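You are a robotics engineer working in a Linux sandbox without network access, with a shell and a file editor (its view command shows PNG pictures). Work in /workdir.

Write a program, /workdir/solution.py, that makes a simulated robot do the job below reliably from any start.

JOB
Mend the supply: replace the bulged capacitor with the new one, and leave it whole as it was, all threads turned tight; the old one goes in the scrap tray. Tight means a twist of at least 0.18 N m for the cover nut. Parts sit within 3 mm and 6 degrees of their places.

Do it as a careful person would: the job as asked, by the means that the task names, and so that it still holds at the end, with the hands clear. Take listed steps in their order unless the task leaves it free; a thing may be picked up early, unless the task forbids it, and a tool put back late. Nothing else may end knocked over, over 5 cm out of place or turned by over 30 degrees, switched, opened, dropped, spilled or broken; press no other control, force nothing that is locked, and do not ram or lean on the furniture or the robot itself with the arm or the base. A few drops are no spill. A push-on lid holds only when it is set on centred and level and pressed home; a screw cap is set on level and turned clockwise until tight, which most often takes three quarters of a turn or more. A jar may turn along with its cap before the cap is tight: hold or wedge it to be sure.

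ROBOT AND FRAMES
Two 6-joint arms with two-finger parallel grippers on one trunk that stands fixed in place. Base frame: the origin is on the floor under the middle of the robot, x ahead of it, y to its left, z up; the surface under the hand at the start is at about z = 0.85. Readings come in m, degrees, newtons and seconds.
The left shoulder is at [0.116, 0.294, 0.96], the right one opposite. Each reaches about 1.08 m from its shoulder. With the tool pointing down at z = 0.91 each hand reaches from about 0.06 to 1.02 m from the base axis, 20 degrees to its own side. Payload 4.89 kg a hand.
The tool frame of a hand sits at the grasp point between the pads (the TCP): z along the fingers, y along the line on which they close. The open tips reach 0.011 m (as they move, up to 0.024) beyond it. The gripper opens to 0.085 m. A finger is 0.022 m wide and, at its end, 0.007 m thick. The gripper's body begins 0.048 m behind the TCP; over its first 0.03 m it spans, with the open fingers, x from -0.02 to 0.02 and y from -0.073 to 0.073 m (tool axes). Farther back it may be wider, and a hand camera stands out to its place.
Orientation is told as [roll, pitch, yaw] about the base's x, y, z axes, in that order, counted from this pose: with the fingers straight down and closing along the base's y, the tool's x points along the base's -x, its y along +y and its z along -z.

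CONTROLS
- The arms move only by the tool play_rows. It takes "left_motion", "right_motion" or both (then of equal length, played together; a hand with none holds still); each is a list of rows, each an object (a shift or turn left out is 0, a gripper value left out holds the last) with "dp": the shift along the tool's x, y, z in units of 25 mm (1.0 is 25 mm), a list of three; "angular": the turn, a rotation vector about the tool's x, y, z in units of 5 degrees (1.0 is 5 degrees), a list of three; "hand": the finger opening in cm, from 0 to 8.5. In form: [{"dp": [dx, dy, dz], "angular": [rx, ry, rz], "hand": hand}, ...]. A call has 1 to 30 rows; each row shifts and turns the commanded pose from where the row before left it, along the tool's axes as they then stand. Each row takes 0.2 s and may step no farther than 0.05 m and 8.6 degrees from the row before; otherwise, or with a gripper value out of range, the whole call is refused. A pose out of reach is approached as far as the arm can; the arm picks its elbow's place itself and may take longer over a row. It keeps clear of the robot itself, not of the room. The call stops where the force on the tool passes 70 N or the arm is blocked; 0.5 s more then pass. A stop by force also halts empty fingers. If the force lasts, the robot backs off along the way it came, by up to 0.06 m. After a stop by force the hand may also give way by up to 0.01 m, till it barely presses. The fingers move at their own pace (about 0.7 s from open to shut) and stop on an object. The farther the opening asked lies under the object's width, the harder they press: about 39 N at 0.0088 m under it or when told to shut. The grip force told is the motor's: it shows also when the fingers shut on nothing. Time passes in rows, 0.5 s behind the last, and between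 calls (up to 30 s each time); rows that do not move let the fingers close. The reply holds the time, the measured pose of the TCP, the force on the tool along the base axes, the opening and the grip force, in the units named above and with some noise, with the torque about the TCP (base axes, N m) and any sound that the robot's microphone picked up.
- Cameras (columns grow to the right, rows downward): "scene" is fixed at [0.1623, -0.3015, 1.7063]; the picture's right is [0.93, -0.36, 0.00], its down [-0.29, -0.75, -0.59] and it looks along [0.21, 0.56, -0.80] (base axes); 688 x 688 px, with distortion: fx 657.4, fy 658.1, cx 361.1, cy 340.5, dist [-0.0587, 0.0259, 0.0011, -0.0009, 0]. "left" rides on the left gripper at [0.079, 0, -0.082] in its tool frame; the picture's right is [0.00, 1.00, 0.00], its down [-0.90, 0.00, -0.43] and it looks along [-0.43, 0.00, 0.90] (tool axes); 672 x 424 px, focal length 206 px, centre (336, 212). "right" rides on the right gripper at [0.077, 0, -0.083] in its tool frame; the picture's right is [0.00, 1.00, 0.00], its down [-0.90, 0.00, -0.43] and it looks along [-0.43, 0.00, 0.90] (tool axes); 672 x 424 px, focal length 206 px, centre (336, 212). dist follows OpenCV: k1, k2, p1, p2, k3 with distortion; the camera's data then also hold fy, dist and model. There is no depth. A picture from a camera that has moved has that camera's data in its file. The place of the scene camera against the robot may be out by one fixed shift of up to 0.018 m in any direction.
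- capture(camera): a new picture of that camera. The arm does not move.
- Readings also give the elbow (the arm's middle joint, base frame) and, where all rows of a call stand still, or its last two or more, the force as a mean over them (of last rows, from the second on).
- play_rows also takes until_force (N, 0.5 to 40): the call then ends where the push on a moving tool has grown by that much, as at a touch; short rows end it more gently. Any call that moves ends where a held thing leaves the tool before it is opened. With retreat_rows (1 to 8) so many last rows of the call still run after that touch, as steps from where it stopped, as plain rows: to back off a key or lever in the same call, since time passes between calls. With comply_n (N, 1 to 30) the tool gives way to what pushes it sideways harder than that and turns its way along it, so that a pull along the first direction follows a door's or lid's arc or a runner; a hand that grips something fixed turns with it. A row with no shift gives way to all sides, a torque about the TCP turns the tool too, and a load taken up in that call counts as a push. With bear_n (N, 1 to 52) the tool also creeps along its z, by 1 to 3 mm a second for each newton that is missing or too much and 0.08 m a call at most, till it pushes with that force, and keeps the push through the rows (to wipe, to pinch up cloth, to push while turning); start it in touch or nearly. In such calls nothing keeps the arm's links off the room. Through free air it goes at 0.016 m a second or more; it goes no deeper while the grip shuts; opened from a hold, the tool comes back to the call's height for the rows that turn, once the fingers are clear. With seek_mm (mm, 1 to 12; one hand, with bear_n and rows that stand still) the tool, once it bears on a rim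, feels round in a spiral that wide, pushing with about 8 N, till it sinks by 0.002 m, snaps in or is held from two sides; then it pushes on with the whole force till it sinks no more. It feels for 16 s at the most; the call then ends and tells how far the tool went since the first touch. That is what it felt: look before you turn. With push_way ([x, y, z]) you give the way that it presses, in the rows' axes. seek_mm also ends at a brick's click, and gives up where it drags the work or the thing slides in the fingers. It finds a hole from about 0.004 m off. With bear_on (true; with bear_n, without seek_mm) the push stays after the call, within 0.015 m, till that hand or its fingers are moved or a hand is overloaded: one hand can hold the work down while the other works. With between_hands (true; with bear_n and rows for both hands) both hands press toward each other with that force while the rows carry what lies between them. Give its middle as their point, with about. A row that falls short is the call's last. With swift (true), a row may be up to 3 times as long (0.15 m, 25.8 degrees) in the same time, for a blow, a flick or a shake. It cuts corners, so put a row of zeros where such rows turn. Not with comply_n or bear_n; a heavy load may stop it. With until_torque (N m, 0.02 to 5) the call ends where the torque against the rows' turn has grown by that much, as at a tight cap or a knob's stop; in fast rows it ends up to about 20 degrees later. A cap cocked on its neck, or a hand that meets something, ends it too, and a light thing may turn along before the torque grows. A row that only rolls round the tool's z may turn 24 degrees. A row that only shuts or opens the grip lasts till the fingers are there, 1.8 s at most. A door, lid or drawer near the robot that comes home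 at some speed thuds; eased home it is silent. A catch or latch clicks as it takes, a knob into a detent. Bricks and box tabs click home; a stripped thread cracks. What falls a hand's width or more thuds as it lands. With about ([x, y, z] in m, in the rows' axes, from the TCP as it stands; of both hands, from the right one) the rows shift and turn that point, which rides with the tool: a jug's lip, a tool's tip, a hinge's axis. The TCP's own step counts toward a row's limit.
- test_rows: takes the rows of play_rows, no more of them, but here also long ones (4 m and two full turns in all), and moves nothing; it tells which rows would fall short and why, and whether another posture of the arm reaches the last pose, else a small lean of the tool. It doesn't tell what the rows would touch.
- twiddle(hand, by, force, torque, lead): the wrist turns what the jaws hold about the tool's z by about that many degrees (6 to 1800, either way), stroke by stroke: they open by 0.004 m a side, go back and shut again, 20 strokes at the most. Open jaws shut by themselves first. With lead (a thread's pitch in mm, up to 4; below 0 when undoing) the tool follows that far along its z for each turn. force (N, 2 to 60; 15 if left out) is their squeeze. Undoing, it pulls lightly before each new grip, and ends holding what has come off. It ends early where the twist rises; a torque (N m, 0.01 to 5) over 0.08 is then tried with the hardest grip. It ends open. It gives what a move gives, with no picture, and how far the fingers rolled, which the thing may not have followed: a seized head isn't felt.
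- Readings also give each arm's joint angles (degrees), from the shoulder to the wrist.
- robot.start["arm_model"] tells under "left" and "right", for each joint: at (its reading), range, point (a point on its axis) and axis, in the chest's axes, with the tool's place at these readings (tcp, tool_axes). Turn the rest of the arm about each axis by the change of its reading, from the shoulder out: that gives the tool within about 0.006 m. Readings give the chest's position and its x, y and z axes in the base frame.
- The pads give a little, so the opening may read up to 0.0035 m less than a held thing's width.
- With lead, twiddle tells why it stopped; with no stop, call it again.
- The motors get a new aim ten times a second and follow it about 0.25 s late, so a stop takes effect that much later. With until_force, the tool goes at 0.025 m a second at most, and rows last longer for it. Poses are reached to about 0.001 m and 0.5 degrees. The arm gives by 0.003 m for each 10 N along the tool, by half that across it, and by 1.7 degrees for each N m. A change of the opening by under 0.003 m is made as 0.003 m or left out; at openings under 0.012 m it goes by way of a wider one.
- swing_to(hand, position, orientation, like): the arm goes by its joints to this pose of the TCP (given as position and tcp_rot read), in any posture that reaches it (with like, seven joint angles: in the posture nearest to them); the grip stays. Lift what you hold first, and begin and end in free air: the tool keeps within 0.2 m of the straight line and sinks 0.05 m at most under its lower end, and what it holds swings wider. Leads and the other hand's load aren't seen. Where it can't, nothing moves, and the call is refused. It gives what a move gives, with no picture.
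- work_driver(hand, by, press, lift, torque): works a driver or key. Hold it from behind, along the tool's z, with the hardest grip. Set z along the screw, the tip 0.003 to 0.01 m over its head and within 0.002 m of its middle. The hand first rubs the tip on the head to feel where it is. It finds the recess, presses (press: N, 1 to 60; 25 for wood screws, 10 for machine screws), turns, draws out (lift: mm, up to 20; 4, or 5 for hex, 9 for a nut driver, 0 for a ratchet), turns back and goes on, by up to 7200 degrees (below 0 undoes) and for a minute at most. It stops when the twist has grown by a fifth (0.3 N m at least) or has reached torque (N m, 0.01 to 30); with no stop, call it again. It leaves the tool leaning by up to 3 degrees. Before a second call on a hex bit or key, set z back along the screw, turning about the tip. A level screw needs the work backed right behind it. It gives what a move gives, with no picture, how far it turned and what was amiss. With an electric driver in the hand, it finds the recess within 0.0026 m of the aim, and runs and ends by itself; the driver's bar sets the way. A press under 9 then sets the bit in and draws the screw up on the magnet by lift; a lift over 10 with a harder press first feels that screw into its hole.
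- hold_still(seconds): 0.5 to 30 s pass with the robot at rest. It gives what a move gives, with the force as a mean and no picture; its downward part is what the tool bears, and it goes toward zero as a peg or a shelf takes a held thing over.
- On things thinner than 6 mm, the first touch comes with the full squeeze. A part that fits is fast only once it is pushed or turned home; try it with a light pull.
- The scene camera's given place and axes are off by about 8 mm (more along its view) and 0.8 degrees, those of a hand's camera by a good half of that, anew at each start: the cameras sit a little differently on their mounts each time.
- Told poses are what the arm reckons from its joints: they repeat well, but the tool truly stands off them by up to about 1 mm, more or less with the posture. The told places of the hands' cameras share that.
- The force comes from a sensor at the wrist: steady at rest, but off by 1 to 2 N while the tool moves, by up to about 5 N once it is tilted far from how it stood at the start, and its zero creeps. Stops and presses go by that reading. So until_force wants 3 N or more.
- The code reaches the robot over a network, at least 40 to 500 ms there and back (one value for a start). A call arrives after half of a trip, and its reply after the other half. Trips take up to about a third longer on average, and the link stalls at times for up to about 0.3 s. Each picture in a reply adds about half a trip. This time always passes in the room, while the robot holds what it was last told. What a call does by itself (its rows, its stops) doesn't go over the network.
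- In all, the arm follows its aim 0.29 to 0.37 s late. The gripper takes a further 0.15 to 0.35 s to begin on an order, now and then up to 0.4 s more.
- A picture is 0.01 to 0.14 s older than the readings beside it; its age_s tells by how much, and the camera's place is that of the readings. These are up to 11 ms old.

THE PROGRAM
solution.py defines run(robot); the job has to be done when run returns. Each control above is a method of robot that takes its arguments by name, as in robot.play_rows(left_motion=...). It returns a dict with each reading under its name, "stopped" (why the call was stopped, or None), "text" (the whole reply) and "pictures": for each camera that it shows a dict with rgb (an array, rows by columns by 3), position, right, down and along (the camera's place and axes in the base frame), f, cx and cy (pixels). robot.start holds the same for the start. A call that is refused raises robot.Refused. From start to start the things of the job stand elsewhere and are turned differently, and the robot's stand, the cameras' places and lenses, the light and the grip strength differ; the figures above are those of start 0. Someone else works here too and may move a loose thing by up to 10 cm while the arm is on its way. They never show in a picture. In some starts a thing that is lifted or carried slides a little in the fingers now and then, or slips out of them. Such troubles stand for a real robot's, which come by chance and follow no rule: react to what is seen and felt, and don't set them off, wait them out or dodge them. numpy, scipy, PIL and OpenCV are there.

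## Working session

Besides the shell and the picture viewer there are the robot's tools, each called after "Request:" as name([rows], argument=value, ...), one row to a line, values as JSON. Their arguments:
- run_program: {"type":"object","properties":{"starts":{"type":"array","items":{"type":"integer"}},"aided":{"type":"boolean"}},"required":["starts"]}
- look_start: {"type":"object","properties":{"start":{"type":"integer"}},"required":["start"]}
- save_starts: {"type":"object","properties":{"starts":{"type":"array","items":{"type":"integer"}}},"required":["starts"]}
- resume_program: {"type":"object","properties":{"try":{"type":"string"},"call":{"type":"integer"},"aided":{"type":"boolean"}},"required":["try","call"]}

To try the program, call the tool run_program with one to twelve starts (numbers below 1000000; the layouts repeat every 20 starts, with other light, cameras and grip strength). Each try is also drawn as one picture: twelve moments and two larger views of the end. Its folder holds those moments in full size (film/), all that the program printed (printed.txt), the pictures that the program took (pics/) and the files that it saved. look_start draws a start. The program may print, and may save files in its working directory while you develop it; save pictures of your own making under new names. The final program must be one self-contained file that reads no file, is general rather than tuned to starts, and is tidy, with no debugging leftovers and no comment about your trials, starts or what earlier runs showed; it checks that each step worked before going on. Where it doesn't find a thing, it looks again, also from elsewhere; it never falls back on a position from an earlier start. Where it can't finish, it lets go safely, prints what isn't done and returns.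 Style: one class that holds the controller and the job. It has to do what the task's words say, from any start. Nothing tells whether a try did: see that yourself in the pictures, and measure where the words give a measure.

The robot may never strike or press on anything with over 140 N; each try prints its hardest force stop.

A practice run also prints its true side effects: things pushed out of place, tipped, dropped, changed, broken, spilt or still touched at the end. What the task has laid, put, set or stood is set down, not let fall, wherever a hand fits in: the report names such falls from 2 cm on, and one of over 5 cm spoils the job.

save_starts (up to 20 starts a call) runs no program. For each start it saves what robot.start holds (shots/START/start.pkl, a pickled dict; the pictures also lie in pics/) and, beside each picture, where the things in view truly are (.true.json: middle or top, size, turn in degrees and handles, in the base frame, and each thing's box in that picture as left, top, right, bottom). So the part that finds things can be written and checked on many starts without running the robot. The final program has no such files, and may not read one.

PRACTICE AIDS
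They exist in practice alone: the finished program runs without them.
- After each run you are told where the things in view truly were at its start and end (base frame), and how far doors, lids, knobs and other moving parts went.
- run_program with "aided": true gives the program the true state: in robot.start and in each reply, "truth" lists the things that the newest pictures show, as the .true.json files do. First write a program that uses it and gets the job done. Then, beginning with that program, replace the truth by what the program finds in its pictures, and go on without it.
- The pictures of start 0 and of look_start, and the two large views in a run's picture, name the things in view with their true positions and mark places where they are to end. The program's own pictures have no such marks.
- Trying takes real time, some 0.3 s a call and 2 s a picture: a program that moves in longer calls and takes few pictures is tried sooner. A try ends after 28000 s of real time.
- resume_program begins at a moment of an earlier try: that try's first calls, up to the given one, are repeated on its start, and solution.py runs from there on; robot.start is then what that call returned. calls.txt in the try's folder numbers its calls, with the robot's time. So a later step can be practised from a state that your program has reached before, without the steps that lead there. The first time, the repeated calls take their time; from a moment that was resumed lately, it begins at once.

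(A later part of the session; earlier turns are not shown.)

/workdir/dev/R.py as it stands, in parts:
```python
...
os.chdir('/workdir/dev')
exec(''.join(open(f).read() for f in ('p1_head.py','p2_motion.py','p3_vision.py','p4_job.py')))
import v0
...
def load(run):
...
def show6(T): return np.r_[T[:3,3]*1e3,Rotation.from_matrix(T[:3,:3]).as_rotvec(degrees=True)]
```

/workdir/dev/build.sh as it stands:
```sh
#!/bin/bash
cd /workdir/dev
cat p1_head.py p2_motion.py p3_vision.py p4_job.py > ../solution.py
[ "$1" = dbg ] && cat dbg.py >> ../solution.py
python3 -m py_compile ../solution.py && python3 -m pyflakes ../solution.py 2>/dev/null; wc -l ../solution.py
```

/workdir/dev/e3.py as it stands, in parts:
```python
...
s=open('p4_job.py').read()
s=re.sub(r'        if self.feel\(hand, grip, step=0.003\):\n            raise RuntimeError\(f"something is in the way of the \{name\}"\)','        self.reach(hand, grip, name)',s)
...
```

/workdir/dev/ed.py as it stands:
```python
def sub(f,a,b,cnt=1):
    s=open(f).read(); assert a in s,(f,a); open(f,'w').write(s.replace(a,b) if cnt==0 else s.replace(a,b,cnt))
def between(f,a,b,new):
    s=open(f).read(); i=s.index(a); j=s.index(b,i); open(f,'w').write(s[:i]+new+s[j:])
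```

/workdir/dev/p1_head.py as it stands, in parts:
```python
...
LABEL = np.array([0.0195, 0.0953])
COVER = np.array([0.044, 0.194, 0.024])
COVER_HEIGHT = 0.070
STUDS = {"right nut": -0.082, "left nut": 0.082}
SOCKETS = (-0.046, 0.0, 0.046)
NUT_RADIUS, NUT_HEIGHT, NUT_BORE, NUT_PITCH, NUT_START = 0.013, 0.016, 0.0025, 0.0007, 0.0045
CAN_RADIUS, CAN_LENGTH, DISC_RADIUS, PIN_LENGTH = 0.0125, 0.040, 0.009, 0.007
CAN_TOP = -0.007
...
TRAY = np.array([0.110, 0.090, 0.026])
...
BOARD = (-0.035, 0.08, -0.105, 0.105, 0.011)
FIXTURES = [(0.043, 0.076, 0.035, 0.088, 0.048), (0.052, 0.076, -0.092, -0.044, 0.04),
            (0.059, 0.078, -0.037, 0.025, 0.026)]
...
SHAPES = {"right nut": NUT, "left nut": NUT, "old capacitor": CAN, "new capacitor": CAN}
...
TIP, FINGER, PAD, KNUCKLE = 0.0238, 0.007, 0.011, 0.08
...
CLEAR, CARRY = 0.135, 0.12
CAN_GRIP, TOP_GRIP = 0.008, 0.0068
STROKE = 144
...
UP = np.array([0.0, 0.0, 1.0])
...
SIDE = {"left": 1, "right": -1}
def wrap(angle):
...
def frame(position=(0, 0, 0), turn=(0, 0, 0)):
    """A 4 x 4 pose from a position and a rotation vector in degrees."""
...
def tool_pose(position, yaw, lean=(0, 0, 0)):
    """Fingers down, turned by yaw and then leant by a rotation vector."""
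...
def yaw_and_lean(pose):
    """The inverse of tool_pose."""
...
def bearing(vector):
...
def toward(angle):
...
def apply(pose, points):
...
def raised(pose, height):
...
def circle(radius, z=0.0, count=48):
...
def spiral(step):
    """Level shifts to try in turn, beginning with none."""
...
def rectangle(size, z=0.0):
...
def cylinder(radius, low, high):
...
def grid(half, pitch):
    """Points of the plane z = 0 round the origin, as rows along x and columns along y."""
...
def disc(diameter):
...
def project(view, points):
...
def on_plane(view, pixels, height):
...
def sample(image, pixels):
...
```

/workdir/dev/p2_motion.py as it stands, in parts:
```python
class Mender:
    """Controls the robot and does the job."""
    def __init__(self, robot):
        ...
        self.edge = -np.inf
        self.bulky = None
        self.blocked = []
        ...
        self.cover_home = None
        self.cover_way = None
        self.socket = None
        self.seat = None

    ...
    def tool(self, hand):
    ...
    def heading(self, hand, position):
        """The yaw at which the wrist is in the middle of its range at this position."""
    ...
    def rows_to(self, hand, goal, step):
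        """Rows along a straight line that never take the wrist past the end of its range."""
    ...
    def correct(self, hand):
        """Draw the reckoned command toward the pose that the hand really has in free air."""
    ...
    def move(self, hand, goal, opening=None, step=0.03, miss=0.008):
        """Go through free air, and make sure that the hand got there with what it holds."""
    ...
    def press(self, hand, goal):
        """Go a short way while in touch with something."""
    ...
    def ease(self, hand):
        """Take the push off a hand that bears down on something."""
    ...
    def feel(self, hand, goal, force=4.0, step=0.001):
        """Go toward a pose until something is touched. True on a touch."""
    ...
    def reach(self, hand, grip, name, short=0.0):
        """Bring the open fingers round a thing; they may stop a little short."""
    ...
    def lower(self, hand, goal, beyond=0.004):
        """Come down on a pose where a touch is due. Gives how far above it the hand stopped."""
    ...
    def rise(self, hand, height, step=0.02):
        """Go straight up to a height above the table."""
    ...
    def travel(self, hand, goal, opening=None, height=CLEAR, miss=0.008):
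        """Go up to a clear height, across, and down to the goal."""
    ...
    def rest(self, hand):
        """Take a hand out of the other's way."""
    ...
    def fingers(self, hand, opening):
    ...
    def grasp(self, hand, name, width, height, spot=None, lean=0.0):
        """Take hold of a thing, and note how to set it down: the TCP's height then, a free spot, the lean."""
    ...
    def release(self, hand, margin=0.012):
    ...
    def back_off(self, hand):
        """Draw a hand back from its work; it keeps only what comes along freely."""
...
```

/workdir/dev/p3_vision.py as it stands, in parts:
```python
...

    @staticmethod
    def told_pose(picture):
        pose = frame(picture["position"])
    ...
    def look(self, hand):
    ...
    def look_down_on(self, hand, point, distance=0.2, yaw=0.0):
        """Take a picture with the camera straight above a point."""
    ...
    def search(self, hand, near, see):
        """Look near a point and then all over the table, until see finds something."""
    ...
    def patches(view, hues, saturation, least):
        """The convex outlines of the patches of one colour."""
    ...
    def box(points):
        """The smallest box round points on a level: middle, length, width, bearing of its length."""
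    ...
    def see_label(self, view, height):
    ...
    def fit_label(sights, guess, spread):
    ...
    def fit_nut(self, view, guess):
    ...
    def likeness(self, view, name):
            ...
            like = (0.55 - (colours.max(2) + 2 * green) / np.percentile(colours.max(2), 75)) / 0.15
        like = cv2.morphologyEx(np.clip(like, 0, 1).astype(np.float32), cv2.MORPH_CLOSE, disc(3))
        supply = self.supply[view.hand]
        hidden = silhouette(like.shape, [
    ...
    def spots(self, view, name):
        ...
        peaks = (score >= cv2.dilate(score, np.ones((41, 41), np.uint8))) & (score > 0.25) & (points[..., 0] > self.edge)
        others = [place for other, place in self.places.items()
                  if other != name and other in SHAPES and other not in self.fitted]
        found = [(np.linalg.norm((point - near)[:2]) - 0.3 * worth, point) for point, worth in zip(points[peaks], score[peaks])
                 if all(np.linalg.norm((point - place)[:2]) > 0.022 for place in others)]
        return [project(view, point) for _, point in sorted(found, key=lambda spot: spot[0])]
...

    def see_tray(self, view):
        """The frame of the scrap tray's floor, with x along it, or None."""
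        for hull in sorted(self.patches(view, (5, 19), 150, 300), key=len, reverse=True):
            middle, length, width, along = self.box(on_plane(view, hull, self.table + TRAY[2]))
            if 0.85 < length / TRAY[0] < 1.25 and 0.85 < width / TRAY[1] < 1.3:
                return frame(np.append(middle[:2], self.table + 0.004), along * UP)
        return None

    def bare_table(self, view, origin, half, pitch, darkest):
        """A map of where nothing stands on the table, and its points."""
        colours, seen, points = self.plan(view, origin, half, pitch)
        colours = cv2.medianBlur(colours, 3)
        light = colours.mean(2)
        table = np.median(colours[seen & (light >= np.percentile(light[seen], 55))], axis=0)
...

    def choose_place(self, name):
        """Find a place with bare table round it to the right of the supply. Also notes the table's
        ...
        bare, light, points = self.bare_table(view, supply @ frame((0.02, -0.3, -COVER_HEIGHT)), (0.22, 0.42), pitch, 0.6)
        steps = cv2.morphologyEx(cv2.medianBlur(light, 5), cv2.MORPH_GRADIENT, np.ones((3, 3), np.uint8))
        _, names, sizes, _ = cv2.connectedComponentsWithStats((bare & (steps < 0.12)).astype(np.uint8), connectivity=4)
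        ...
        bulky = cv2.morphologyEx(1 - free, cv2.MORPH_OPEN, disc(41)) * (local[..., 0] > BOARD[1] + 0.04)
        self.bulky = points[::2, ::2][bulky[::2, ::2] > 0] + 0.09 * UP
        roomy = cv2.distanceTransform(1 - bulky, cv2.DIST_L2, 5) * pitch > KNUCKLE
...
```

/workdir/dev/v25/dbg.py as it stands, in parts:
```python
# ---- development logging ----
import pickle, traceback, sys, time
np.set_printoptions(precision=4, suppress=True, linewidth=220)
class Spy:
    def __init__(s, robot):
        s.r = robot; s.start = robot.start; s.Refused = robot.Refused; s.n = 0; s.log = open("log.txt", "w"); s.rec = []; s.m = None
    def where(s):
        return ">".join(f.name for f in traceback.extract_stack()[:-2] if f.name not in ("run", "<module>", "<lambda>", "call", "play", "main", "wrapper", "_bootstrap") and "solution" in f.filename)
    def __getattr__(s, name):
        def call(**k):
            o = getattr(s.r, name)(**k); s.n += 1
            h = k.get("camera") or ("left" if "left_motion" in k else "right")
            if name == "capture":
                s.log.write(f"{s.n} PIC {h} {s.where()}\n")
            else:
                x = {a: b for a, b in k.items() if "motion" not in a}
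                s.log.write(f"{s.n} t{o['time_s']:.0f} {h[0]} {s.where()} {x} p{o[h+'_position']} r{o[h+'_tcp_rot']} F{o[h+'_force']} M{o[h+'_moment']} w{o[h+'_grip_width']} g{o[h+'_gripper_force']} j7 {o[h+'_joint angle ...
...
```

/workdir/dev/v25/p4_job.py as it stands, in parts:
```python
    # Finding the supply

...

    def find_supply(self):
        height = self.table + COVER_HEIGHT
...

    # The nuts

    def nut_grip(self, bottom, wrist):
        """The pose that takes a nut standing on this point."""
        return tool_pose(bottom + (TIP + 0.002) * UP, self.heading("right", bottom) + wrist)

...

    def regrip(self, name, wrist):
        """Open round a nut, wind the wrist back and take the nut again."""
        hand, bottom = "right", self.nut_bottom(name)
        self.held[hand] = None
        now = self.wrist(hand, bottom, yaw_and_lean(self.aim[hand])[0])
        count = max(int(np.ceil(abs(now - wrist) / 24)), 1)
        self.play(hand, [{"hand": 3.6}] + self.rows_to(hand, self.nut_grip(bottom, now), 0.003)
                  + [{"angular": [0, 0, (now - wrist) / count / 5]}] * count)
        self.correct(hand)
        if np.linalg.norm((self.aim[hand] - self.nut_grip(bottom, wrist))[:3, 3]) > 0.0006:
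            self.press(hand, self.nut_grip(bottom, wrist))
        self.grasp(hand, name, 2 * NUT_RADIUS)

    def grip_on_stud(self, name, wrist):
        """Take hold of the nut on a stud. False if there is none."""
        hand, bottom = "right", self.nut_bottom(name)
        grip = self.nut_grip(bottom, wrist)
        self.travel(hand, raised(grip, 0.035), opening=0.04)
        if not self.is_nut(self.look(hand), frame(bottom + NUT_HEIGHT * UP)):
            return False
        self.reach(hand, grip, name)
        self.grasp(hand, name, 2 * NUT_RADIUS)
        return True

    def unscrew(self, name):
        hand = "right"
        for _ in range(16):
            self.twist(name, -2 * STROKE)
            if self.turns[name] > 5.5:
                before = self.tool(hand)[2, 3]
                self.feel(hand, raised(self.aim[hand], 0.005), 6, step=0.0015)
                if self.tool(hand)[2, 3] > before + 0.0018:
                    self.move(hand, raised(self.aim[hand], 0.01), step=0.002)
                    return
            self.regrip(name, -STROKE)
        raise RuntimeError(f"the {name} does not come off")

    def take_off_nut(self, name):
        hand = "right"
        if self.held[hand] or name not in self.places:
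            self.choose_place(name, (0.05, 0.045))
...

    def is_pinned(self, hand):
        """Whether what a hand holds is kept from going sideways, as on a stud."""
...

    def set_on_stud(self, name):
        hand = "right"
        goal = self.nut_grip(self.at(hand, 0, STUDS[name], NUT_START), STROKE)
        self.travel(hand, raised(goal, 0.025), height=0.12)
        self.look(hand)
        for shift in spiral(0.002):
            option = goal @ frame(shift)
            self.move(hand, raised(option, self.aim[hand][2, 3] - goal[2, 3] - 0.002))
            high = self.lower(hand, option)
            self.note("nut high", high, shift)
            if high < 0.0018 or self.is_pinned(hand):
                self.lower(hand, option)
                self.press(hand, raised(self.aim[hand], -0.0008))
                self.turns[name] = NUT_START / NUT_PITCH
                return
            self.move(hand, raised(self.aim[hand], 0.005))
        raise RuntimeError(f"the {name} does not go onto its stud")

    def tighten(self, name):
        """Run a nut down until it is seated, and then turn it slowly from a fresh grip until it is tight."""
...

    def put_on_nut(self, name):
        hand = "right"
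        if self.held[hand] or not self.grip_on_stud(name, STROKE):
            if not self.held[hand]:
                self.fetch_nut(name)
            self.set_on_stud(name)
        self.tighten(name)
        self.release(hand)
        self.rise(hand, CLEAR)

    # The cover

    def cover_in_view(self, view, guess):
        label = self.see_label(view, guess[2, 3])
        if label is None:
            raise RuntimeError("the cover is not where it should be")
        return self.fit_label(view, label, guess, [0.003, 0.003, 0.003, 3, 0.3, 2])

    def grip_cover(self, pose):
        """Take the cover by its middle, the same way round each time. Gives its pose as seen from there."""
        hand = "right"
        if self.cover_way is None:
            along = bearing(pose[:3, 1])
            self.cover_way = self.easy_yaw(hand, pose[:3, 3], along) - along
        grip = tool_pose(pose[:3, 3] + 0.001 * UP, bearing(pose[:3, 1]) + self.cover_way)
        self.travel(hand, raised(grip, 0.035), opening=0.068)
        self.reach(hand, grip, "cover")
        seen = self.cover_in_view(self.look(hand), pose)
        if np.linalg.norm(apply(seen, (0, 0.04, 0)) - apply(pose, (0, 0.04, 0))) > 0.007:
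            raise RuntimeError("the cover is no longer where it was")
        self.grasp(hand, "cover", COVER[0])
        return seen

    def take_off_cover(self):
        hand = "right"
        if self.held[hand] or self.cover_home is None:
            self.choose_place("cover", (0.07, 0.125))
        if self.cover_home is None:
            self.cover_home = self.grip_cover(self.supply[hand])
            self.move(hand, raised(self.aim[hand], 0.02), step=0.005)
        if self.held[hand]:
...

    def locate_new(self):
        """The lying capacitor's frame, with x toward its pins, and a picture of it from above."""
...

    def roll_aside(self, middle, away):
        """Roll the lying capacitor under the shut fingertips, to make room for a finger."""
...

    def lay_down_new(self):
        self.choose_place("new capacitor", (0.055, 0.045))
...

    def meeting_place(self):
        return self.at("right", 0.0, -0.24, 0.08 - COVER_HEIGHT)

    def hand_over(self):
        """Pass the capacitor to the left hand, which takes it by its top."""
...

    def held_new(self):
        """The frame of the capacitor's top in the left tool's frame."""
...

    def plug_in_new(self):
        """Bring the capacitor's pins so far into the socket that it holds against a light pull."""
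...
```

View /workdir/dev/m2.png

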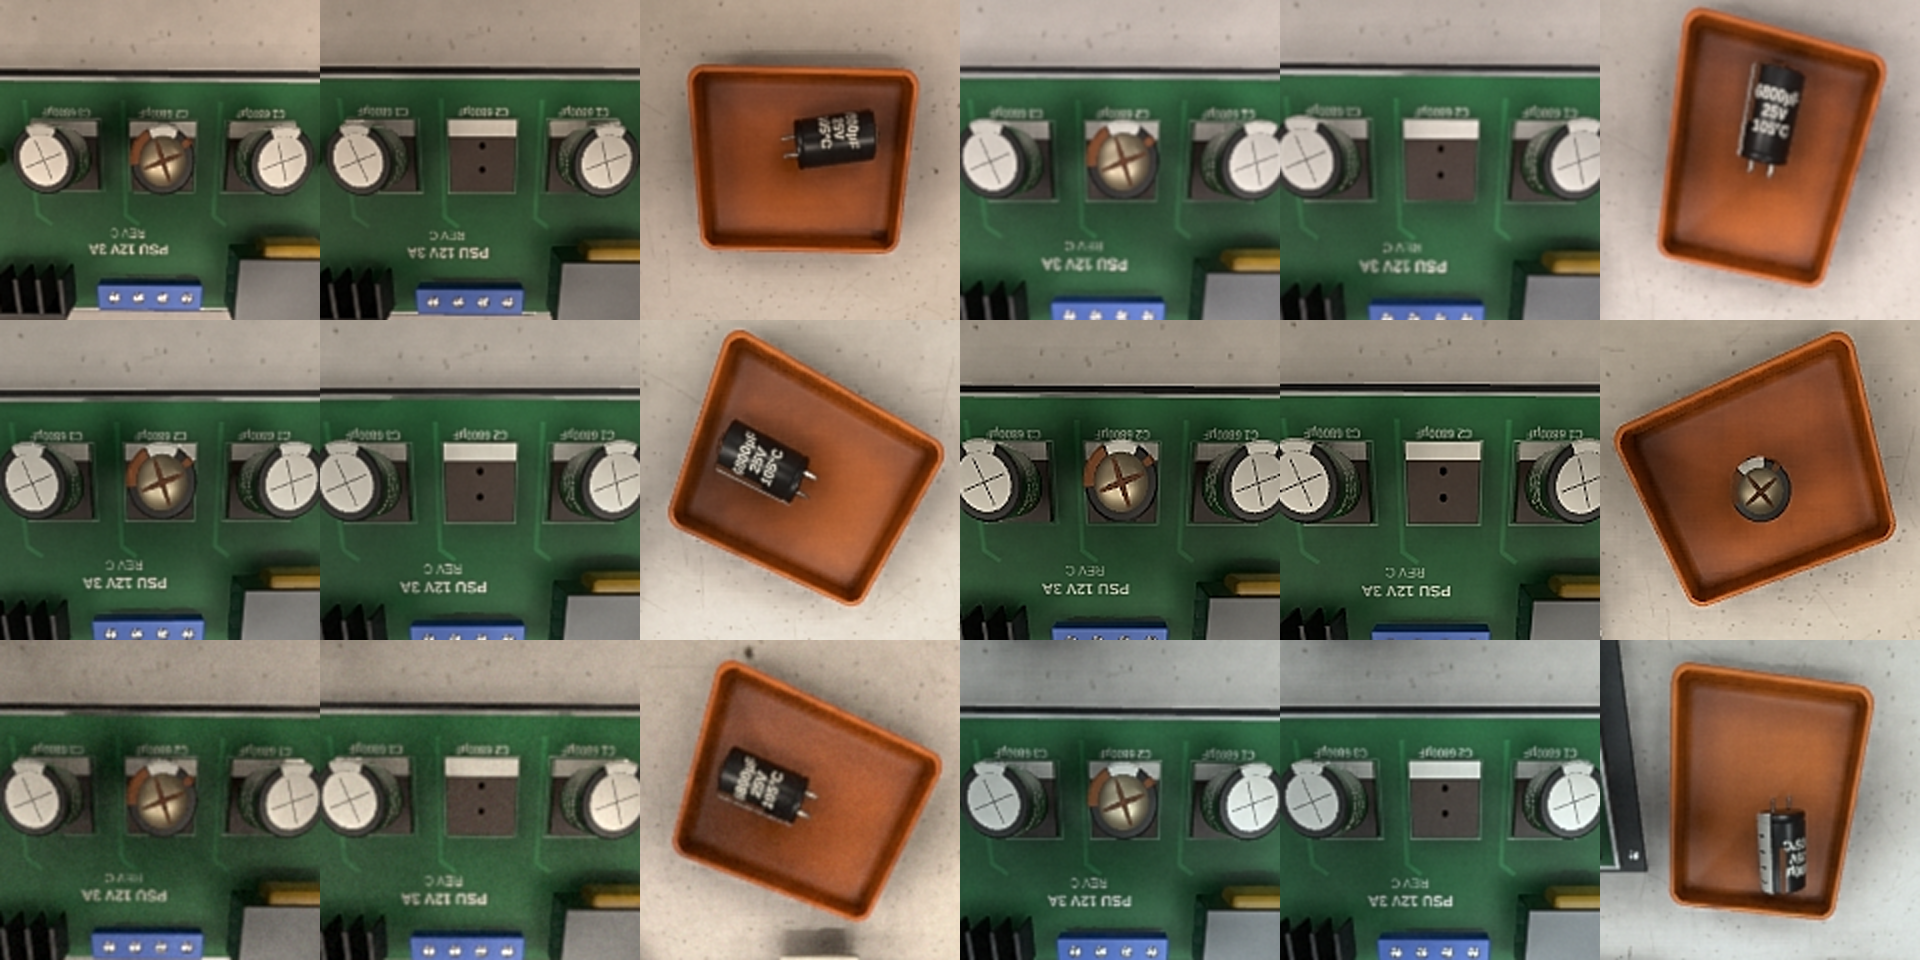

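```bash
cd /workdir/dev; cat > o3.py <<'E'
from ed import *
old=open('p4_job.py').read()
def part(a,b): i=old.index(a); return old[i:old.index(b,i)]
head=part('    # Finding the supply','    def choose_place')
head=head.replace('''    def find_supply(self):''','''    def within_range(self, hand, position, yaw):
        """The nearest yaw that the wrist can take."""
        return self.heading(hand, position) + np.clip(self.wrist(hand, position, yaw), -172, 172)

    def find_supply(self):''')
body='''    # Taking up and setting down

    def crowding(self, hand, grip, opening):
        """How much of the things round about lies in the room that the gripper needs at a pose, as a length."""
        boxes = self.boxes() + [LID] * ("cover" in self.fitted)
        tops = np.vstack([grid(((x1 - x0) / 2, (y1 - y0) / 2), 0.004).reshape(-1, 3)
                          + ((x0 + x1) / 2, (y0 + y1) / 2, height - COVER_HEIGHT) for x0, x1, y0, y1, height in boxes])
        volume = 0.0
        for points, weight in ((apply(self.supply[hand], tops), 3), (self.bulky[hand], 1)):
            x, y, z = apply(np.linalg.inv(grip), points).T
            back = TIP - z
            wide = np.interp(back, (0, 0.02, 0.045, 0.075), np.append(opening / 2 + np.array([0.009, 0.013, 0.034]), 0.074))
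            thick = np.interp(back, (0, 0.045, 0.075), (0.013, 0.022, 0.042))
            volume += weight * 0.004 ** 2 * np.min([back, wide - np.abs(y), thick - np.abs(x)], axis=0).clip(0).sum()
        apart = np.array([np.linalg.norm((grip - other)[:3] * (0.05, 0.05, 0.05, 1)) for other in self.blocked])
        return np.cbrt(volume) + 0.02 * np.exp(-(apart / 0.015) ** 2).sum()

    def hindrance(self, view, grip, middle, radius):
        """What speaks against a grip on a round thing: too little room for the fingers or for the gripper."""
        gaps = self.gaps(view, frame(middle, yaw_and_lean(grip)[0] * UP), radius)
        return self.crowding(view.hand, grip, 2 * radius + 0.014) - min(*gaps, 0.02)

    def set_down(self, hand, goal):
        """Carry what a hand holds to a pose, and let go once it rests there."""
        self.travel(hand, raised(goal, 0.035), height=CARRY)
        if self.lower(hand, goal, beyond=0.01) > 0.0125:
            raise RuntimeError(f"something is in the way of the {self.held[hand].name}")
        self.release(hand)
        self.rise(hand, CLEAR)

    def park(self, hand):
        """Set what a hand holds down on a free place."""
        held, side = self.held[hand], SIDE[hand]
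        spot, held.spot = self.choose_place(hand, held.name) if held.spot is None else held.spot, None
        yaw = bearing(side * self.supply[hand][:3, 1])
        if not held.lean and abs(wrap(yaw - yaw_and_lean(self.aim[hand])[0])) > 90:
            yaw += 180
        self.set_down(hand, tool_pose(spot + held.height * UP, yaw, -side * held.lean * self.supply[hand][:3, 0]))

    def pick_loose(self, hand, name, thing, spot=None):
        """Take up a round thing however it lies, so that it can be set down more as it should lie."""
        shape, axis = SHAPES[name], thing.pose[:3, 2]
        radius, low, high = shape.bodies[0]
        middle = apply(thing.pose, (low + high) / 2 * UP)
        outline = apply(thing.pose, np.vstack([cylinder(*body) for body in shape.bodies]))
        yaws = (bearing(axis), bearing(-axis)) if thing.tilt % 180 else range(0, 360, 30)
        options = []
        for yaw, pitch in product(yaws, (0, 20, -20)):
            room = middle[2] - outline[:, 2].min() - 0.0015 - PAD * np.sin(np.radians(abs(pitch)))
            grip = (tool_pose(middle, self.within_range(hand, middle, yaw))
                    @ frame(turn=(0, pitch, 0)) @ frame((min(room, 0.004) - TIP) * UP))
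            hindrance = self.hindrance(thing.view, grip, middle, radius) + 0.00002 * abs(pitch)
            for lean in (0, 30, 60):
                down = tool_pose((0, 0, 0), -90, (lean, 0, 0)) @ np.linalg.inv(grip)
                amiss = abs(np.degrees(np.arccos(np.clip(down[2, :3] @ axis, -1, 1))) - shape.wanted)
                cost = hindrance + 0.00003 * lean + 0.0002 * amiss * (spot is not None)
                options.append((cost, grip, -apply(down, outline)[:, 2].min(), lean))
        _, grip, height, lean = min(options, key=lambda option: option[0])
        self.note("loose", name, yaw_and_lean(grip), height, lean)
        self.travel(hand, grip @ frame(-0.05 * UP), opening=2 * radius + 0.016, height=thing.level + CLEAR)
        self.reach(hand, grip, name, short=0.004)
        self.grasp(hand, name, 2 * radius, height, spot, lean)
        self.move(hand, raised(self.aim[hand], 0.02), step=0.004)
        self.rise(hand, thing.level + 0.06)

    def put_right(self, name):
        """Find a loose round thing, and see to it that it lies on the table as it should."""
        hand = "right"
        for _ in range(4):
            thing = self.locate(hand, name)
            if thing.level == 0 and thing.tilt == SHAPES[name].wanted:
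                return thing
            self.pick_loose(hand, name, thing, self.choose_place(hand, name))
            self.park(hand)
        raise RuntimeError(f"the {name} does not lie as it should")

''' + part('    # The nuts','    def regrip') + '''    def regrip(self, name, wrist):
        """Open round a nut, wind the wrist back and take the nut again."""
        hand, bottom = "right", self.nut_bottom(name)
        held, self.held[hand] = self.held[hand], None
        now = self.wrist(hand, bottom, yaw_and_lean(self.aim[hand])[0])
        count = max(int(np.ceil(abs(now - wrist) / 24)), 1)
        self.play(hand, [{"hand": 3.6}] + self.rows_to(hand, self.nut_grip(bottom, now), 0.003)
                  + [{"angular": [0, 0, (now - wrist) / count / 5]}] * count)
        self.correct(hand)
        if np.linalg.norm((self.aim[hand] - self.nut_grip(bottom, wrist))[:3, 3]) > 0.0006:
            self.press(hand, self.nut_grip(bottom, wrist))
        self.grasp(hand, name, held.width, held.height, held.spot)

    def grip_on_stud(self, name, wrist, spot=None):
        """Take hold of the nut on a stud. False if there is none."""
        hand, bottom = "right", self.nut_bottom(name)
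        grip = self.nut_grip(bottom, wrist)
        self.travel(hand, raised(grip, 0.035), opening=0.04)
        if not self.is_nut(self.look(hand), frame(bottom + NUT_HEIGHT * UP)):
            self.fitted.discard(name)
            return False
        self.reach(hand, grip, name)
        self.grasp(hand, name, 2 * NUT_RADIUS, NUT_GRIP, spot)
        return True

    def unscrew(self, name):
        """Undo a nut stroke by stroke until it follows a light pull."""
        hand = "right"
        for _ in range(16):
            self.twist(name, -2 * STROKE)
            if self.turns[name] > 5.5:
                before = self.tool(hand)[2, 3]
                self.feel(hand, raised(self.aim[hand], 0.005), 6, step=0.0015)
                if self.tool(hand)[2, 3] > before + 0.0018:
                    self.turns[name] = NUT_START / NUT_PITCH
                    self.fitted.discard(name)
                    self.move(hand, raised(self.aim[hand], 0.01), step=0.002)
                    return
            self.regrip(name, -STROKE)
        raise RuntimeError(f"the {name} does not come off")

    def take_off_nut(self, name):
        hand = "right"
        self.places.setdefault(name, self.at(hand, 0, STUDS[name], -COVER_HEIGHT))
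        if self.grip_on_stud(name, -STROKE, self.choose_place(hand, name)):
            self.unscrew(name)
            self.park(hand)
        else:
            self.put_right(name)

    def fetch_nut(self, name):
        """Take a nut up from the table, centred in the fingers."""
        hand = "right"
        self.put_right(name)
        view = self.look_down_on(hand, self.places[name])
        top = self.fit_nut(view, frame(self.places[name] + NUT_HEIGHT * UP))
        if top is None:
            raise RuntimeError(f"the {name} is no longer where it was")
        middle = top[:3, 3] - NUT_HEIGHT / 2 * UP
        grip = min((tool_pose(middle + (NUT_GRIP - NUT_HEIGHT / 2) * UP, yaw) for yaw in (0, 30, -30, 60, -60, 90)),
                   key=lambda option: self.hindrance(view, option, middle, NUT_RADIUS))
        self.move(hand, raised(grip, 0.035), opening=0.04)
        for _ in range(4):
            self.reach(hand, grip, name)
            top = self.see_bore(self.look(hand), top)
            if top is None:
                break
            self.note("nut offset", (top - self.tool(hand))[:2, 3] * 1000)
            if np.linalg.norm((top - self.tool(hand))[:2, 3]) < 0.001:
                self.grasp(hand, name, 2 * NUT_RADIUS, NUT_GRIP)
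                return
            grip[:2, 3] = top[:2, 3]
            self.move(hand, raised(grip, 0.006))
        raise RuntimeError(f"the {name} is no longer where it was")

''' + part('    def is_pinned','    def set_on_stud') + '''    def set_on_stud(self, name):
        hand = "right"
        goal = self.nut_grip(self.at(hand, 0, STUDS[name], NUT_START), STROKE)
        self.travel(hand, raised(goal, 0.025), height=CARRY)
        for shift in spiral(0.002):
            option = goal @ frame(shift)
            self.move(hand, raised(option, self.aim[hand][2, 3] - goal[2, 3] - 0.002))
            high = self.lower(hand, option)
            self.note("nut high", high, shift)
            if high < 0.0018 or self.is_pinned(hand):
                self.lower(hand, option)
                self.press(hand, raised(self.aim[hand], -0.0008))
                self.turns[name] = NUT_START / NUT_PITCH
                return
            self.move(hand, raised(self.aim[hand], 0.005))
        raise RuntimeError(f"the {name} does not go onto its stud")

''' + part('    def tighten','    def put_on_nut') + '''    def put_on_nut(self, name):
        hand = "right"
        if not self.grip_on_stud(name, STROKE):
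            self.fetch_nut(name)
            self.set_on_stud(name)
        self.tighten(name)
        if self.turns[name] > 2:
            self.regrip(name, -STROKE)
            self.unscrew(name)
            raise RuntimeError(f"the {name} jams on its thread")
        self.release(hand)
        self.fitted.add(name)
        self.rise(hand, CLEAR)

    # The cover

    def cover_in_view(self, view, guess):
        """The cover's pose near a guess, seen from close by."""
        view = SimpleNamespace(**{**vars(view), "pose": np.linalg.inv(guess) @ view.pose})
        label = self.see_label(view, 0.0)
        if label is None:
            raise RuntimeError("the cover is not where it should be")
        return guess @ self.fit_label([(view, label)], np.eye(4), [0.003, 0.003, 0.003, 3, 0.3, 2])

    def locate_cover(self):
        """The pose of the loose cover, however it is tilted."""
        hand, height = "right", self.table + 0.045
        label = self.search(hand, self.places["cover"], lambda view: self.see_label(view, height))
        if label is None:
            raise RuntimeError("the cover is not to be seen")
        self.places["cover"] = np.append(label.pose[:2, 3], self.table)
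        views = [self.look_down_on(hand, label.pose[:3, 3] + (x, y, 0), 0.18) for x, y in ((0, 0.08), (-0.07, 0), (0, -0.08))]
        sights = [(view, self.see_label(view, height)) for view in views]
        if any(seen is None for _, seen in sights):
            raise RuntimeError("the cover is no longer where it was")
        pose = self.fit_label(sights, label.pose, [0.05, 0.05, 0.05, 20, 20, 20])
        self.note("cover at", show6(pose))
        return pose

    def lift_cover(self, pose, spot=None):
        """Lift the cover. Gives its pose as it lay and its pose in the tool's frame."""
        hand = "right"
        yaw = self.easy_yaw(hand, pose[:3, 3], bearing(pose[:3, 1])) - bearing(pose[:3, 0])
        grips = [pose @ tool_pose(0.001 * UP, yaw + turn) @ frame((shift, 0, 0))
                 for turn, shift in ((0, 0), (0, -0.035), (180, -0.035))]
        grip = min(grips, key=lambda option: round(self.crowding(hand, option, 0.064), 2))
        self.travel(hand, grip @ frame(-0.035 * UP), opening=0.064)
        self.reach(hand, grip, "cover", short=0.01)
        seen = self.cover_in_view(self.look(hand), pose)
        if np.linalg.norm(apply(seen - pose, rectangle(LABEL)), axis=1).max() > 0.007:
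            raise RuntimeError("the cover is no longer where it was")
        in_hand = np.linalg.inv(self.tool(hand)) @ seen
        self.grasp(hand, "cover", COVER[0], COVER[2] + in_hand[2, 3], spot)
        if "cover" in self.fitted:
            self.fitted.remove("cover")
            self.cover_home = seen
        self.move(hand, self.aim[hand] @ frame(-0.02 * UP), step=0.005)
        return in_hand

    def take_off_cover(self):
        hand = "right"
        pose = self.supply[hand] if "cover" in self.fitted else self.locate_cover()
        if pose[2, 3] > self.table + COVER[2] + 0.004:
            self.lift_cover(pose, self.choose_place(hand, "cover"))
            self.park(hand)

    def put_on_cover(self):
        hand = "right"
        in_hand = self.lift_cover(self.locate_cover())
        self.travel(hand, raised(self.cover_home @ np.linalg.inv(in_hand), 0.025), height=CARRY)
        for shift in spiral(0.0017):
            view = self.look(hand)
            in_hand = np.linalg.inv(view.tool) @ self.cover_in_view(view, view.tool @ in_hand)
            goal = self.cover_home @ frame(shift) @ np.linalg.inv(in_hand)
            self.move(hand, raised(goal, 0.02))
            high = self.lower(hand, goal)
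            self.note("cover high", high, shift, show6(in_hand @ frame(turn=(180, 0, 0))))
            if high < 0.0025:
                break
            self.move(hand, raised(goal, 0.025))
        else:
            raise RuntimeError("the cover does not go onto its studs")
        self.release(hand, 0.02)
        seen = self.cover_in_view(self.look(hand), self.cover_home)
        self.note("cover off", apply(seen - self.cover_home, rectangle(LABEL)).ravel() * 1000)
        if np.linalg.norm(apply(seen - self.cover_home, rectangle(LABEL)), axis=1).max() > 0.004:
            raise RuntimeError("the cover does not sit as it did")
        self.fitted.add("cover")
        self.rise(hand, CLEAR)

    # The old capacitor

    def see_bulged(self):
        """The socket whose capacitor has a stained top, or None."""
        hand = "left"
        view = self.look_down_on(hand, self.at(hand, 0, 0, CAN_TOP), 0.16)
        top = np.r_[circle(0.003, count=12), circle(0.006, count=24), circle(0.009, count=36)]
        brown = [np.mean(sample(view.yellow / (view.grey + 20), project(view, self.at(hand, 0, y, CAN_TOP) + top)))
                 for y in SOCKETS]
        self.note("brown", brown)
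        return SOCKETS[int(np.argmax(brown))] if max(brown) - np.median(brown) > 0.105 else None

    def find_tray(self):
        """The frame of the scrap tray's floor, and whether something lies in it."""
        hand = "left"
        near = self.places.get("tray", self.at(hand, 0, 0.22, -COVER_HEIGHT))
        tray = self.search(hand, near, self.see_tray)
        if tray is None:
            raise RuntimeError("the scrap tray is not to be seen")
        self.places["tray"] = tray.pose[:3, 3]
        return tray

    def scrap_old(self):
        hand, name = "left", "old capacitor"
        self.rest("right")
        if self.find_tray().filled and name not in self.fitted:
            return
        socket = self.see_bulged()
        if socket is not None:
            self.socket = socket
            middle = self.at(hand, 0, socket, CAN_TOP)
            grip = tool_pose(middle - 0.001 * UP, self.easy_yaw(hand, middle, bearing(self.supply[hand][:3, 1])))
            self.travel(hand, raised(grip, 0.04), opening=0.042)
            self.reach(hand, grip, name)
            self.grasp(hand, name, 2 * CAN_RADIUS, CAN_LENGTH + PIN_LENGTH - 0.001)
            self.fitted.discard(name)
            self.move(hand, raised(grip, 0.03), step=0.002)
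        elif self.socket is None:
            raise RuntimeError("no bulged capacitor is to be seen")
        else:
            self.pick_loose(hand, name, self.locate(hand, name))
        tray = self.find_tray().pose
        middle = tray[:3, 3] + self.held[hand].height * UP
        self.set_down(hand, tool_pose(middle, self.easy_yaw(hand, middle, bearing(tray[:3, 0]))))
        if not self.find_tray().filled:
            raise RuntimeError("the old capacitor is not in the scrap tray")

    def read_polarity(self):
        """Find the frame of a seated capacitor's top, with x toward the white bar beside the empty socket."""
        hand = "left"
        top = self.supply[hand] @ frame((0, self.socket, CAN_TOP))
        view = self.look_down_on(hand, top[:3, 3] - CAN_LENGTH * UP, 0.16)
        bar = np.array([(0.0115, y, -CAN_LENGTH) for y in np.linspace(-0.009, 0.009, 10)])
        options = [top @ frame(turn=turn * UP) for turn in (0, 90, 180, 270)]
        light = [np.median(sample(view.grey, project(view, apply(option, bar)))) for option in options]
        self.note("bar", light)
        if max(light) < 1.5 * np.median(light):
            raise RuntimeError("the mark beside the socket is not to be seen")
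        self.seat = options[int(np.argmax(light))]

    # The new capacitor

''' + part('    @staticmethod\n    def end_blue','    def locate_new') + '''    def sleeve_points(self, view, middle):
        """The points of the lying capacitor's sleeve, as a view shows them at the height of its axis."""
        points = np.append(middle[:2], self.table + CAN_RADIUS + 0.002) + grid(0.036, 0.001)
        points = points[sample(self.likeness(view, "new capacitor"), project(view, points)) > 0.66]
        if len(points) < 120:
            raise RuntimeError("the new capacitor is no longer where it was")
        return points

    def locate_new(self):
        """The lying capacitor's frame, with x toward its pins, and a picture of it from above."""
        hand, name = "right", "new capacitor"
        self.places.setdefault(name, self.at(hand, 0, -0.15, -COVER_HEIGHT))
        pose = self.put_right(name).pose
        yaw = self.easy_yaw(hand, pose[:3, 3], bearing(pose[:3, 2]) + 90)
        view = self.look_down_on(hand, pose[:3, 3], yaw=yaw)
        middle, length, width, along = self.box(self.sleeve_points(view, pose[:3, 3]))
        self.note("box", length, width, along, middle * 1000)
        if not (0.031 < length < 0.065 and width < 0.04):
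            raise RuntimeError("the new capacitor is no longer where it was")
        middle[2] = self.table + CAN_RADIUS
        ends = [(self.look_down_on(hand, middle + 0.12 * toward(way), yaw=yaw), way) for way in (along, along + 180)]
        side, along = max(ends, key=lambda end: self.end_blue(end[0], middle, end[1]))
        self.note("blue", [self.end_blue(end[0], middle, end[1]) for end in ends])
        pose = frame(middle, along * UP)
        local = apply(np.linalg.inv(pose), self.sleeve_points(side, middle))
        across = local[(np.abs(local[:, 0] - CAN_LENGTH / 2) < 0.008) & (np.abs(local[:, 1]) < 0.02), 1]
        if len(across) < 50:
            raise RuntimeError("the new capacitor is no longer where it was")
        self.note("across", across.min(), across.max())
        return pose @ frame((0, (across.min() + across.max()) / 2, 0)), view

    def lying_grip(self, origin, gaps, lean):
        """A grip that leans round the lying capacitor's axis: its pose, its opening, its depth past the axis."""
        room = np.clip((gaps - 0.008) / 2, 0.0015, 0.003 if lean else 0.01)
        dip = (CAN_RADIUS + room.max() + FINGER) * np.sin(np.radians(abs(lean)))
        depth = CAN_RADIUS - max(0.003, 0.0015 + dip)
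        position = apply(origin @ frame(turn=(lean, 0, 0)), (0, (room[0] - room[1]) / 2, TIP - depth))
        pose = tool_pose(position, self.within_range("right", position, bearing(-origin[:3, 0])), lean * origin[:3, 0])
        return pose, 2 * CAN_RADIUS + room.sum(), depth

    def pick_new(self):
        """Take the lying capacitor by its pin end. Gives the frame of its top in the tool's frame."""
        hand, name = "right", "new capacitor"
        for _ in range(3):
            can, view = self.locate_new()
            origin = can @ frame((CAN_LENGTH / 2 - CAN_GRIP, 0, 0))
            gaps = self.gaps(view, origin, CAN_RADIUS)
            away = can[:3, 1] * np.sign(gaps[0] - gaps[1])
            self.note("gaps", gaps, can[:3, 3], bearing(can[:3, 0]))
            if min(gaps) >= 0.009 or max(gaps) < 0.022 or (can[:3, 3] + 0.02 * away)[0] < self.edge + 0.015:
                break
            self.roll_aside(can[:3, 3], away)
        lean = min(range(-20, 21, 5), key=lambda option: (
            self.crowding(hand, *self.lying_grip(origin, gaps, option)[:2]) + 0.0002 * abs(option)))
        self.note("lean", lean, [self.crowding(hand, *self.lying_grip(origin, gaps, option)[:2]) for option in range(-20, 21, 5)])
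        grip, opening, depth = self.lying_grip(origin, gaps, lean)
        self.move(hand, raised(grip @ frame(-0.04 * UP), 0.07), opening)
        self.move(hand, grip @ frame(-0.04 * UP))
        if self.end_blue(self.look(hand), can[:3, 3], bearing(can[:3, 0])) < 0.1:
            raise RuntimeError("the new capacitor is no longer where it was")
        self.reach(hand, grip, name, short=0.005)
        self.grasp(hand, name, 2 * CAN_RADIUS, CAN_RADIUS + TIP - depth)
        return frame((CAN_GRIP - CAN_LENGTH, 0, TIP - depth), (0, -90, 0))

''' + part('    def roll_aside','    def lay_down_new') + part('    def meeting_place','    def hand_over') + '''    def hand_over(self, in_hand):
        """Pass the capacitor to the left hand, which takes it by its top."""
        name, place = "new capacitor", self.meeting_place()
        self.rise("right", CARRY)
        self.move("right", tool_pose(place + 0.04 * UP, 90))
        self.move("right", tool_pose(place, 90, (45, 0, 0)))
        can = self.tool("right") @ in_hand
        grip = tool_pose(apply(can, TOP_GRIP * UP), 0, (-45, 0, 0))
        self.move("left", grip @ frame(-0.15 * UP), opening=0.05)
        self.move("left", grip @ frame(-0.045 * UP))
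        seen = self.fit_new(self.look("left"), can, [0.002, 0.002, 0.002, 2, 2, 0.01], 0.012)
        if seen is None:
            raise RuntimeError("the new capacitor is not seen in the right hand")
        self.note("in right", show6(np.linalg.inv(can) @ seen))
        stripe = np.linalg.inv(grip) @ seen
        wrist = self.wrist("left", self.seat[:3, 3], yaw_and_lean(self.seat @ np.linalg.inv(stripe))[0])
        grip = tool_pose(apply(seen, TOP_GRIP * UP), np.clip(wrist, -160, 160) - wrist, (-45, 0, 0))
        self.reach("left", grip, name)
        self.grasp("left", name, 2 * CAN_RADIUS, 0.045, lean=45)
        self.release("right", 0.02)
        self.move("right", self.aim["right"] @ frame(-0.07 * UP))
        self.rest("right")

''' + part('    def held_new','    def plug_in_new') + '''    def start_in_socket(self):
        """Bring the capacitor's pins so far into the socket that it holds against a light pull."""
        hand = "left"
        for _ in range(4):
            in_hand = self.held_new()
            goal = raised(self.seat @ np.linalg.inv(in_hand), PIN_LENGTH)
            self.travel(hand, raised(goal, 0.012), height=0.15)
            if not self.has_slid(in_hand):
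                self.lower(hand, goal, beyond=0.009)
                self.play(hand, [{}] * 3, bear_n=12, seek_mm=4)
                self.play(hand, [{}] * 8, bear_n=24, comply_n=2)
                self.ease(hand)
                self.note("deep", self.tool(hand)[2, 3] - goal[2, 3])
                if self.feel(hand, raised(self.aim[hand], 0.005), 3, step=0.0005):
                    return
            self.travel(hand, tool_pose(self.meeting_place() + 0.07 * UP, 0, (-45, 0, 0)), height=0.15)
        raise RuntimeError("the new capacitor does not go into its socket")

    def press_home(self):
        """Press on the capacitor's top with shut fingers until it stands as low as the others."""
        hand, top = "left", self.seat[:3, 3]
        goal = tool_pose(top + TIP * UP, self.easy_yaw(hand, top, bearing(self.seat[:3, 0])))
        self.travel(hand, raised(goal, 0.03), opening=0)
        if self.lower(hand, goal) < -0.003:
            self.fitted.discard("new capacitor")
            raise RuntimeError("the new capacitor is not in its socket")
        for force, play in ((33, 0.001), (50, 0.002)):
            self.play(hand, [{}] * 8, bear_n=force, comply_n=3)
            high = self.tool(hand)[2, 3] - goal[2, 3]
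            self.note("pressed", high)
            if abs(high) < play:
                self.ease(hand)
                return
        raise RuntimeError("the new capacitor does not go home")

    def plug_in_new(self):
        hand, name = "left", "new capacitor"
        if name not in self.fitted:
            self.rest(hand)
            self.hand_over(self.pick_new())
            self.start_in_socket()
            self.release(hand, 0.008)
            self.fitted.add(name)
        self.press_home()
        self.rest(hand)

    # The whole job

    def note(self, *things):
        pass

    def clear_hands(self):
        """Draw both hands back, and set down what they hold."""
        for hand in sorted(SIDE, key=lambda hand: self.held[hand] is not None):
            self.back_off(hand)
            if self.held[hand]:
                self.park(hand)
            self.rest(hand)

    def attempt(self, step, *arguments):
        """Do a step, and begin it anew with empty hands when something goes wrong. True once it is done."""
        for count in range(8):
            try:
                if count:
                    self.clear_hands()
                step(*arguments)
                return True
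            except (RuntimeError, self.robot.Refused) as trouble:
                print(f"Trouble: {trouble}")
                self.note("TROUBLE", trouble)
        return False

    def run(self):
        steps = [("find the supply", self.find_supply),
                 ("take off the right nut", self.take_off_nut, "right nut"),
                 ("take off the left nut", self.take_off_nut, "left nut"),
                 ("take off the cover", self.take_off_cover),
                 ("scrap the old capacitor", self.scrap_old),
                 ("read the socket's polarity", self.read_polarity),
                 ("plug in the new capacitor", self.plug_in_new),
                 ("put on the cover", self.put_on_cover),
                 ("tighten the left nut", self.put_on_nut, "left nut"),
                 ("tighten the right nut", self.put_on_nut, "right nut")]
        while steps and self.attempt(*steps[0][1:]):
            self.note("DONE", steps[0][0])
            steps.pop(0)
        self.attempt(self.clear_hands)
        print("Not done: " + ", ".join(step[0] for step in steps) if steps else "Done.")


def run(robot):
    Mender(robot).run()
'''
open('p4_job.py','w').write(head+body)
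sub('p4_job.py','bottom + (TIP + 0.002) * UP, self.heading','bottom + NUT_GRIP * UP, self.heading')
sub('p4_job.py','"""Lift the cover. Gives its pose as it lay and its pose in the tool\'s frame."""','"""Lift the cover. Gives its pose in the tool\'s frame."""')
sub('p4_job.py','"""The frame of the scrap tray\'s floor, and whether something lies in it."""\n        ','')
sub('p1_head.py','CAN_GRIP, TOP_GRIP = 0.008, 0.0068','NUT_GRIP, CAN_GRIP, TOP_GRIP = TIP + 0.002, 0.008, 0.0068')
sub('p1_head.py','FIXTURES = [','LID = (-COVER[0] / 2, COVER[0] / 2, -COVER[1] / 2, COVER[1] / 2, COVER_HEIGHT)\nFIXTURES = [')
sub('p2_motion.py','self.bulky = None','self.bulky = {hand: np.zeros((0, 3)) for hand in SIDE}')
sub('p2_motion.py','        self.cover_way = None\n','')
between('p3_vision.py','    def see_tray','    def bare_table','''    def see_tray(self, view):
        """The scrap tray, or None: the frame of its floor, with x along it, and whether something lies in it."""
        for hull in sorted(self.patches(view, (5, 19), 150, 300), key=len, reverse=True):
            middle, length, width, along = self.box(on_plane(view, hull, self.table + TRAY[2]))
            if 0.85 < length / TRAY[0] < 1.25 and 0.85 < width / TRAY[1] < 1.3:
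                pose = frame(np.append(middle[:2], self.table + 0.004), along * UP)
                inside = apply(raised(pose, CAN_RADIUS), grid(TRAY[:2] / 2 - 0.008, 0.001))
                orange = sample(view.yellow / (view.grey + 20), project(view, inside))
                self.note("tray", np.sum(orange < 0.4 * np.median(orange)))
                return SimpleNamespace(pose=pose, filled=np.sum(orange < 0.4 * np.median(orange)) > 100)
        return None

''')
between('p3_vision.py','    def choose_place','        steps = cv2.morph','''    def choose_place(self, hand, name):
        """Find a place with bare table round it on a hand's side of the supply. Also notes the table's
        front edge and the bulky things that stand behind."""
        supply, side, pitch = self.supply[hand], SIDE[hand], 0.002
        half, wish = (0.05, 0.05), (0.11, -0.41) if hand == "right" else (0.03, 0.16)
        if name == "cover":
            half, wish = (0.07, 0.125), (0.0, -0.25)
        view = self.look_down_on(hand, self.at(hand, -0.02, 0.27 * side, -COVER_HEIGHT), 0.36)
        bare, light, points = self.bare_table(
            view, supply @ frame((0.02, 0.3 * side, -COVER_HEIGHT)), (0.22, 0.42), pitch, 0.6)
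''')
sub('p3_vision.py','self.bulky = points','self.bulky[hand] = points')
sub('p3_vision.py','''        others = [place for other, place in self.places.items()
                  if other != name and other in SHAPES and other not in self.fitted]
''','''        others = [(place, 0.022) for other, place in self.places.items()
                  if other != name and other in STUDS and other not in self.fitted]
        if name in STUDS and "tray" in self.places:
            others.append((self.places["tray"], TRAY[0] / 2))
''')
sub('p3_vision.py','np.linalg.norm((point - place)[:2]) > 0.022 for place in others','np.linalg.norm((point - place)[:2]) > room for place, room in others')
sub('p3_vision.py','cv2.MORPH_CLOSE, disc(3))\n        supply','cv2.MORPH_CLOSE, disc(3 if name in STUDS else 9))\n        supply')
E
python3 o3.py; ./build.sh dbg; cat > t8.py <<'E'
from R import *
import glob
for run in sorted(os.path.basename(r) for r in glob.glob('../runs/02[45]*')):
    m,P=load(run); out=[]
    m.note=lambda *a: out.append(a[1])
    for p in P:
        if 'scrap_old' in p.where: m.see_tray(view(m,p))
    print(run,[int(x) for x in out])
E
python3 t8.py
```

```text
1378 ../solution.py
024_start25 [0, 0, 668]
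024_start26 [0, 0, 777]
024_start28 [0, 0, 756]
024_start29 [0, 0, 838]
024_start30 [0, 0, 779]
024_start40 [0, 0, 661]
025_start32 [0, 0, 805]
025_start33 [0, 0, 722]
025_start35 [0, 0, 830]
025_start36 [0, 0, 725]
025_start37 [0, 0, 783]
025_start38 [0, 0, 257]
025_start39 [0, 0, 823]
025_start41 [0, 0, 702]
025_start42 [0, 0, 726]
025_start43 [0, 0, 914]
```

```bash
cd /workdir/dev; cat > o4.py <<'E'
from ed import *
sub('dbg.py','''        def call(**k):
            o = getattr(s.r, name)(**k); s.n += 1
''','''        def call(**k):
            fall = s.want_drop(name, k)
            o = getattr(s.r, name)(**k); s.n += 1
            if fall:
                o = s.r.play_rows(**{fall + "_motion": [{}] * 3})
                o = dict(s.r.play_rows(**{fall + "_motion": [{"hand": 0}]})); o["stopped"] = "test drop"
''')
sub('dbg.py','''    def __getattr__''','''    def want_drop(s, name, k):
        if name != "play_rows" or len(k) != 1: return None
        h = list(k)[0].split("_")[0]; held = s.m.held[h]; rows = k[h + "_motion"]; w = s.where()
        if not held or not w.endswith("move") or len(rows) < 3 or "clear_hands" in w or "put_right" in w: return None
        key = (w.split(">")[1], held.name, h)
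        if not any(re.search(d, " ".join(key)) for d in DROPS) or key in s.done or s.rng.random() > 0.4: return None
        s.done.add(key); i = int(s.rng.integers(0, len(rows)))
        rows = [dict(r) for r in rows[:i + 3]]; rows[max(len(rows) - 3, 0)]["hand"] = min(held.width * 100 + 3, 8.5); k[h + "_motion"] = rows
        s.log.write(f"NOTE DROP {key} {w}\\n")
        return h
    def __getattr__''')
sub('dbg.py','s.m = None','s.m = None\n        s.done = set(); s.rng = np.random.default_rng(int(robot.start["pictures"]["right"]["rgb"].sum()))')
sub('dbg.py','import pickle,','DROPS = []\nimport re, pickle,')
E
python3 o4.py; ./build.sh dbg
```

```text
1394 ../solution.py
```

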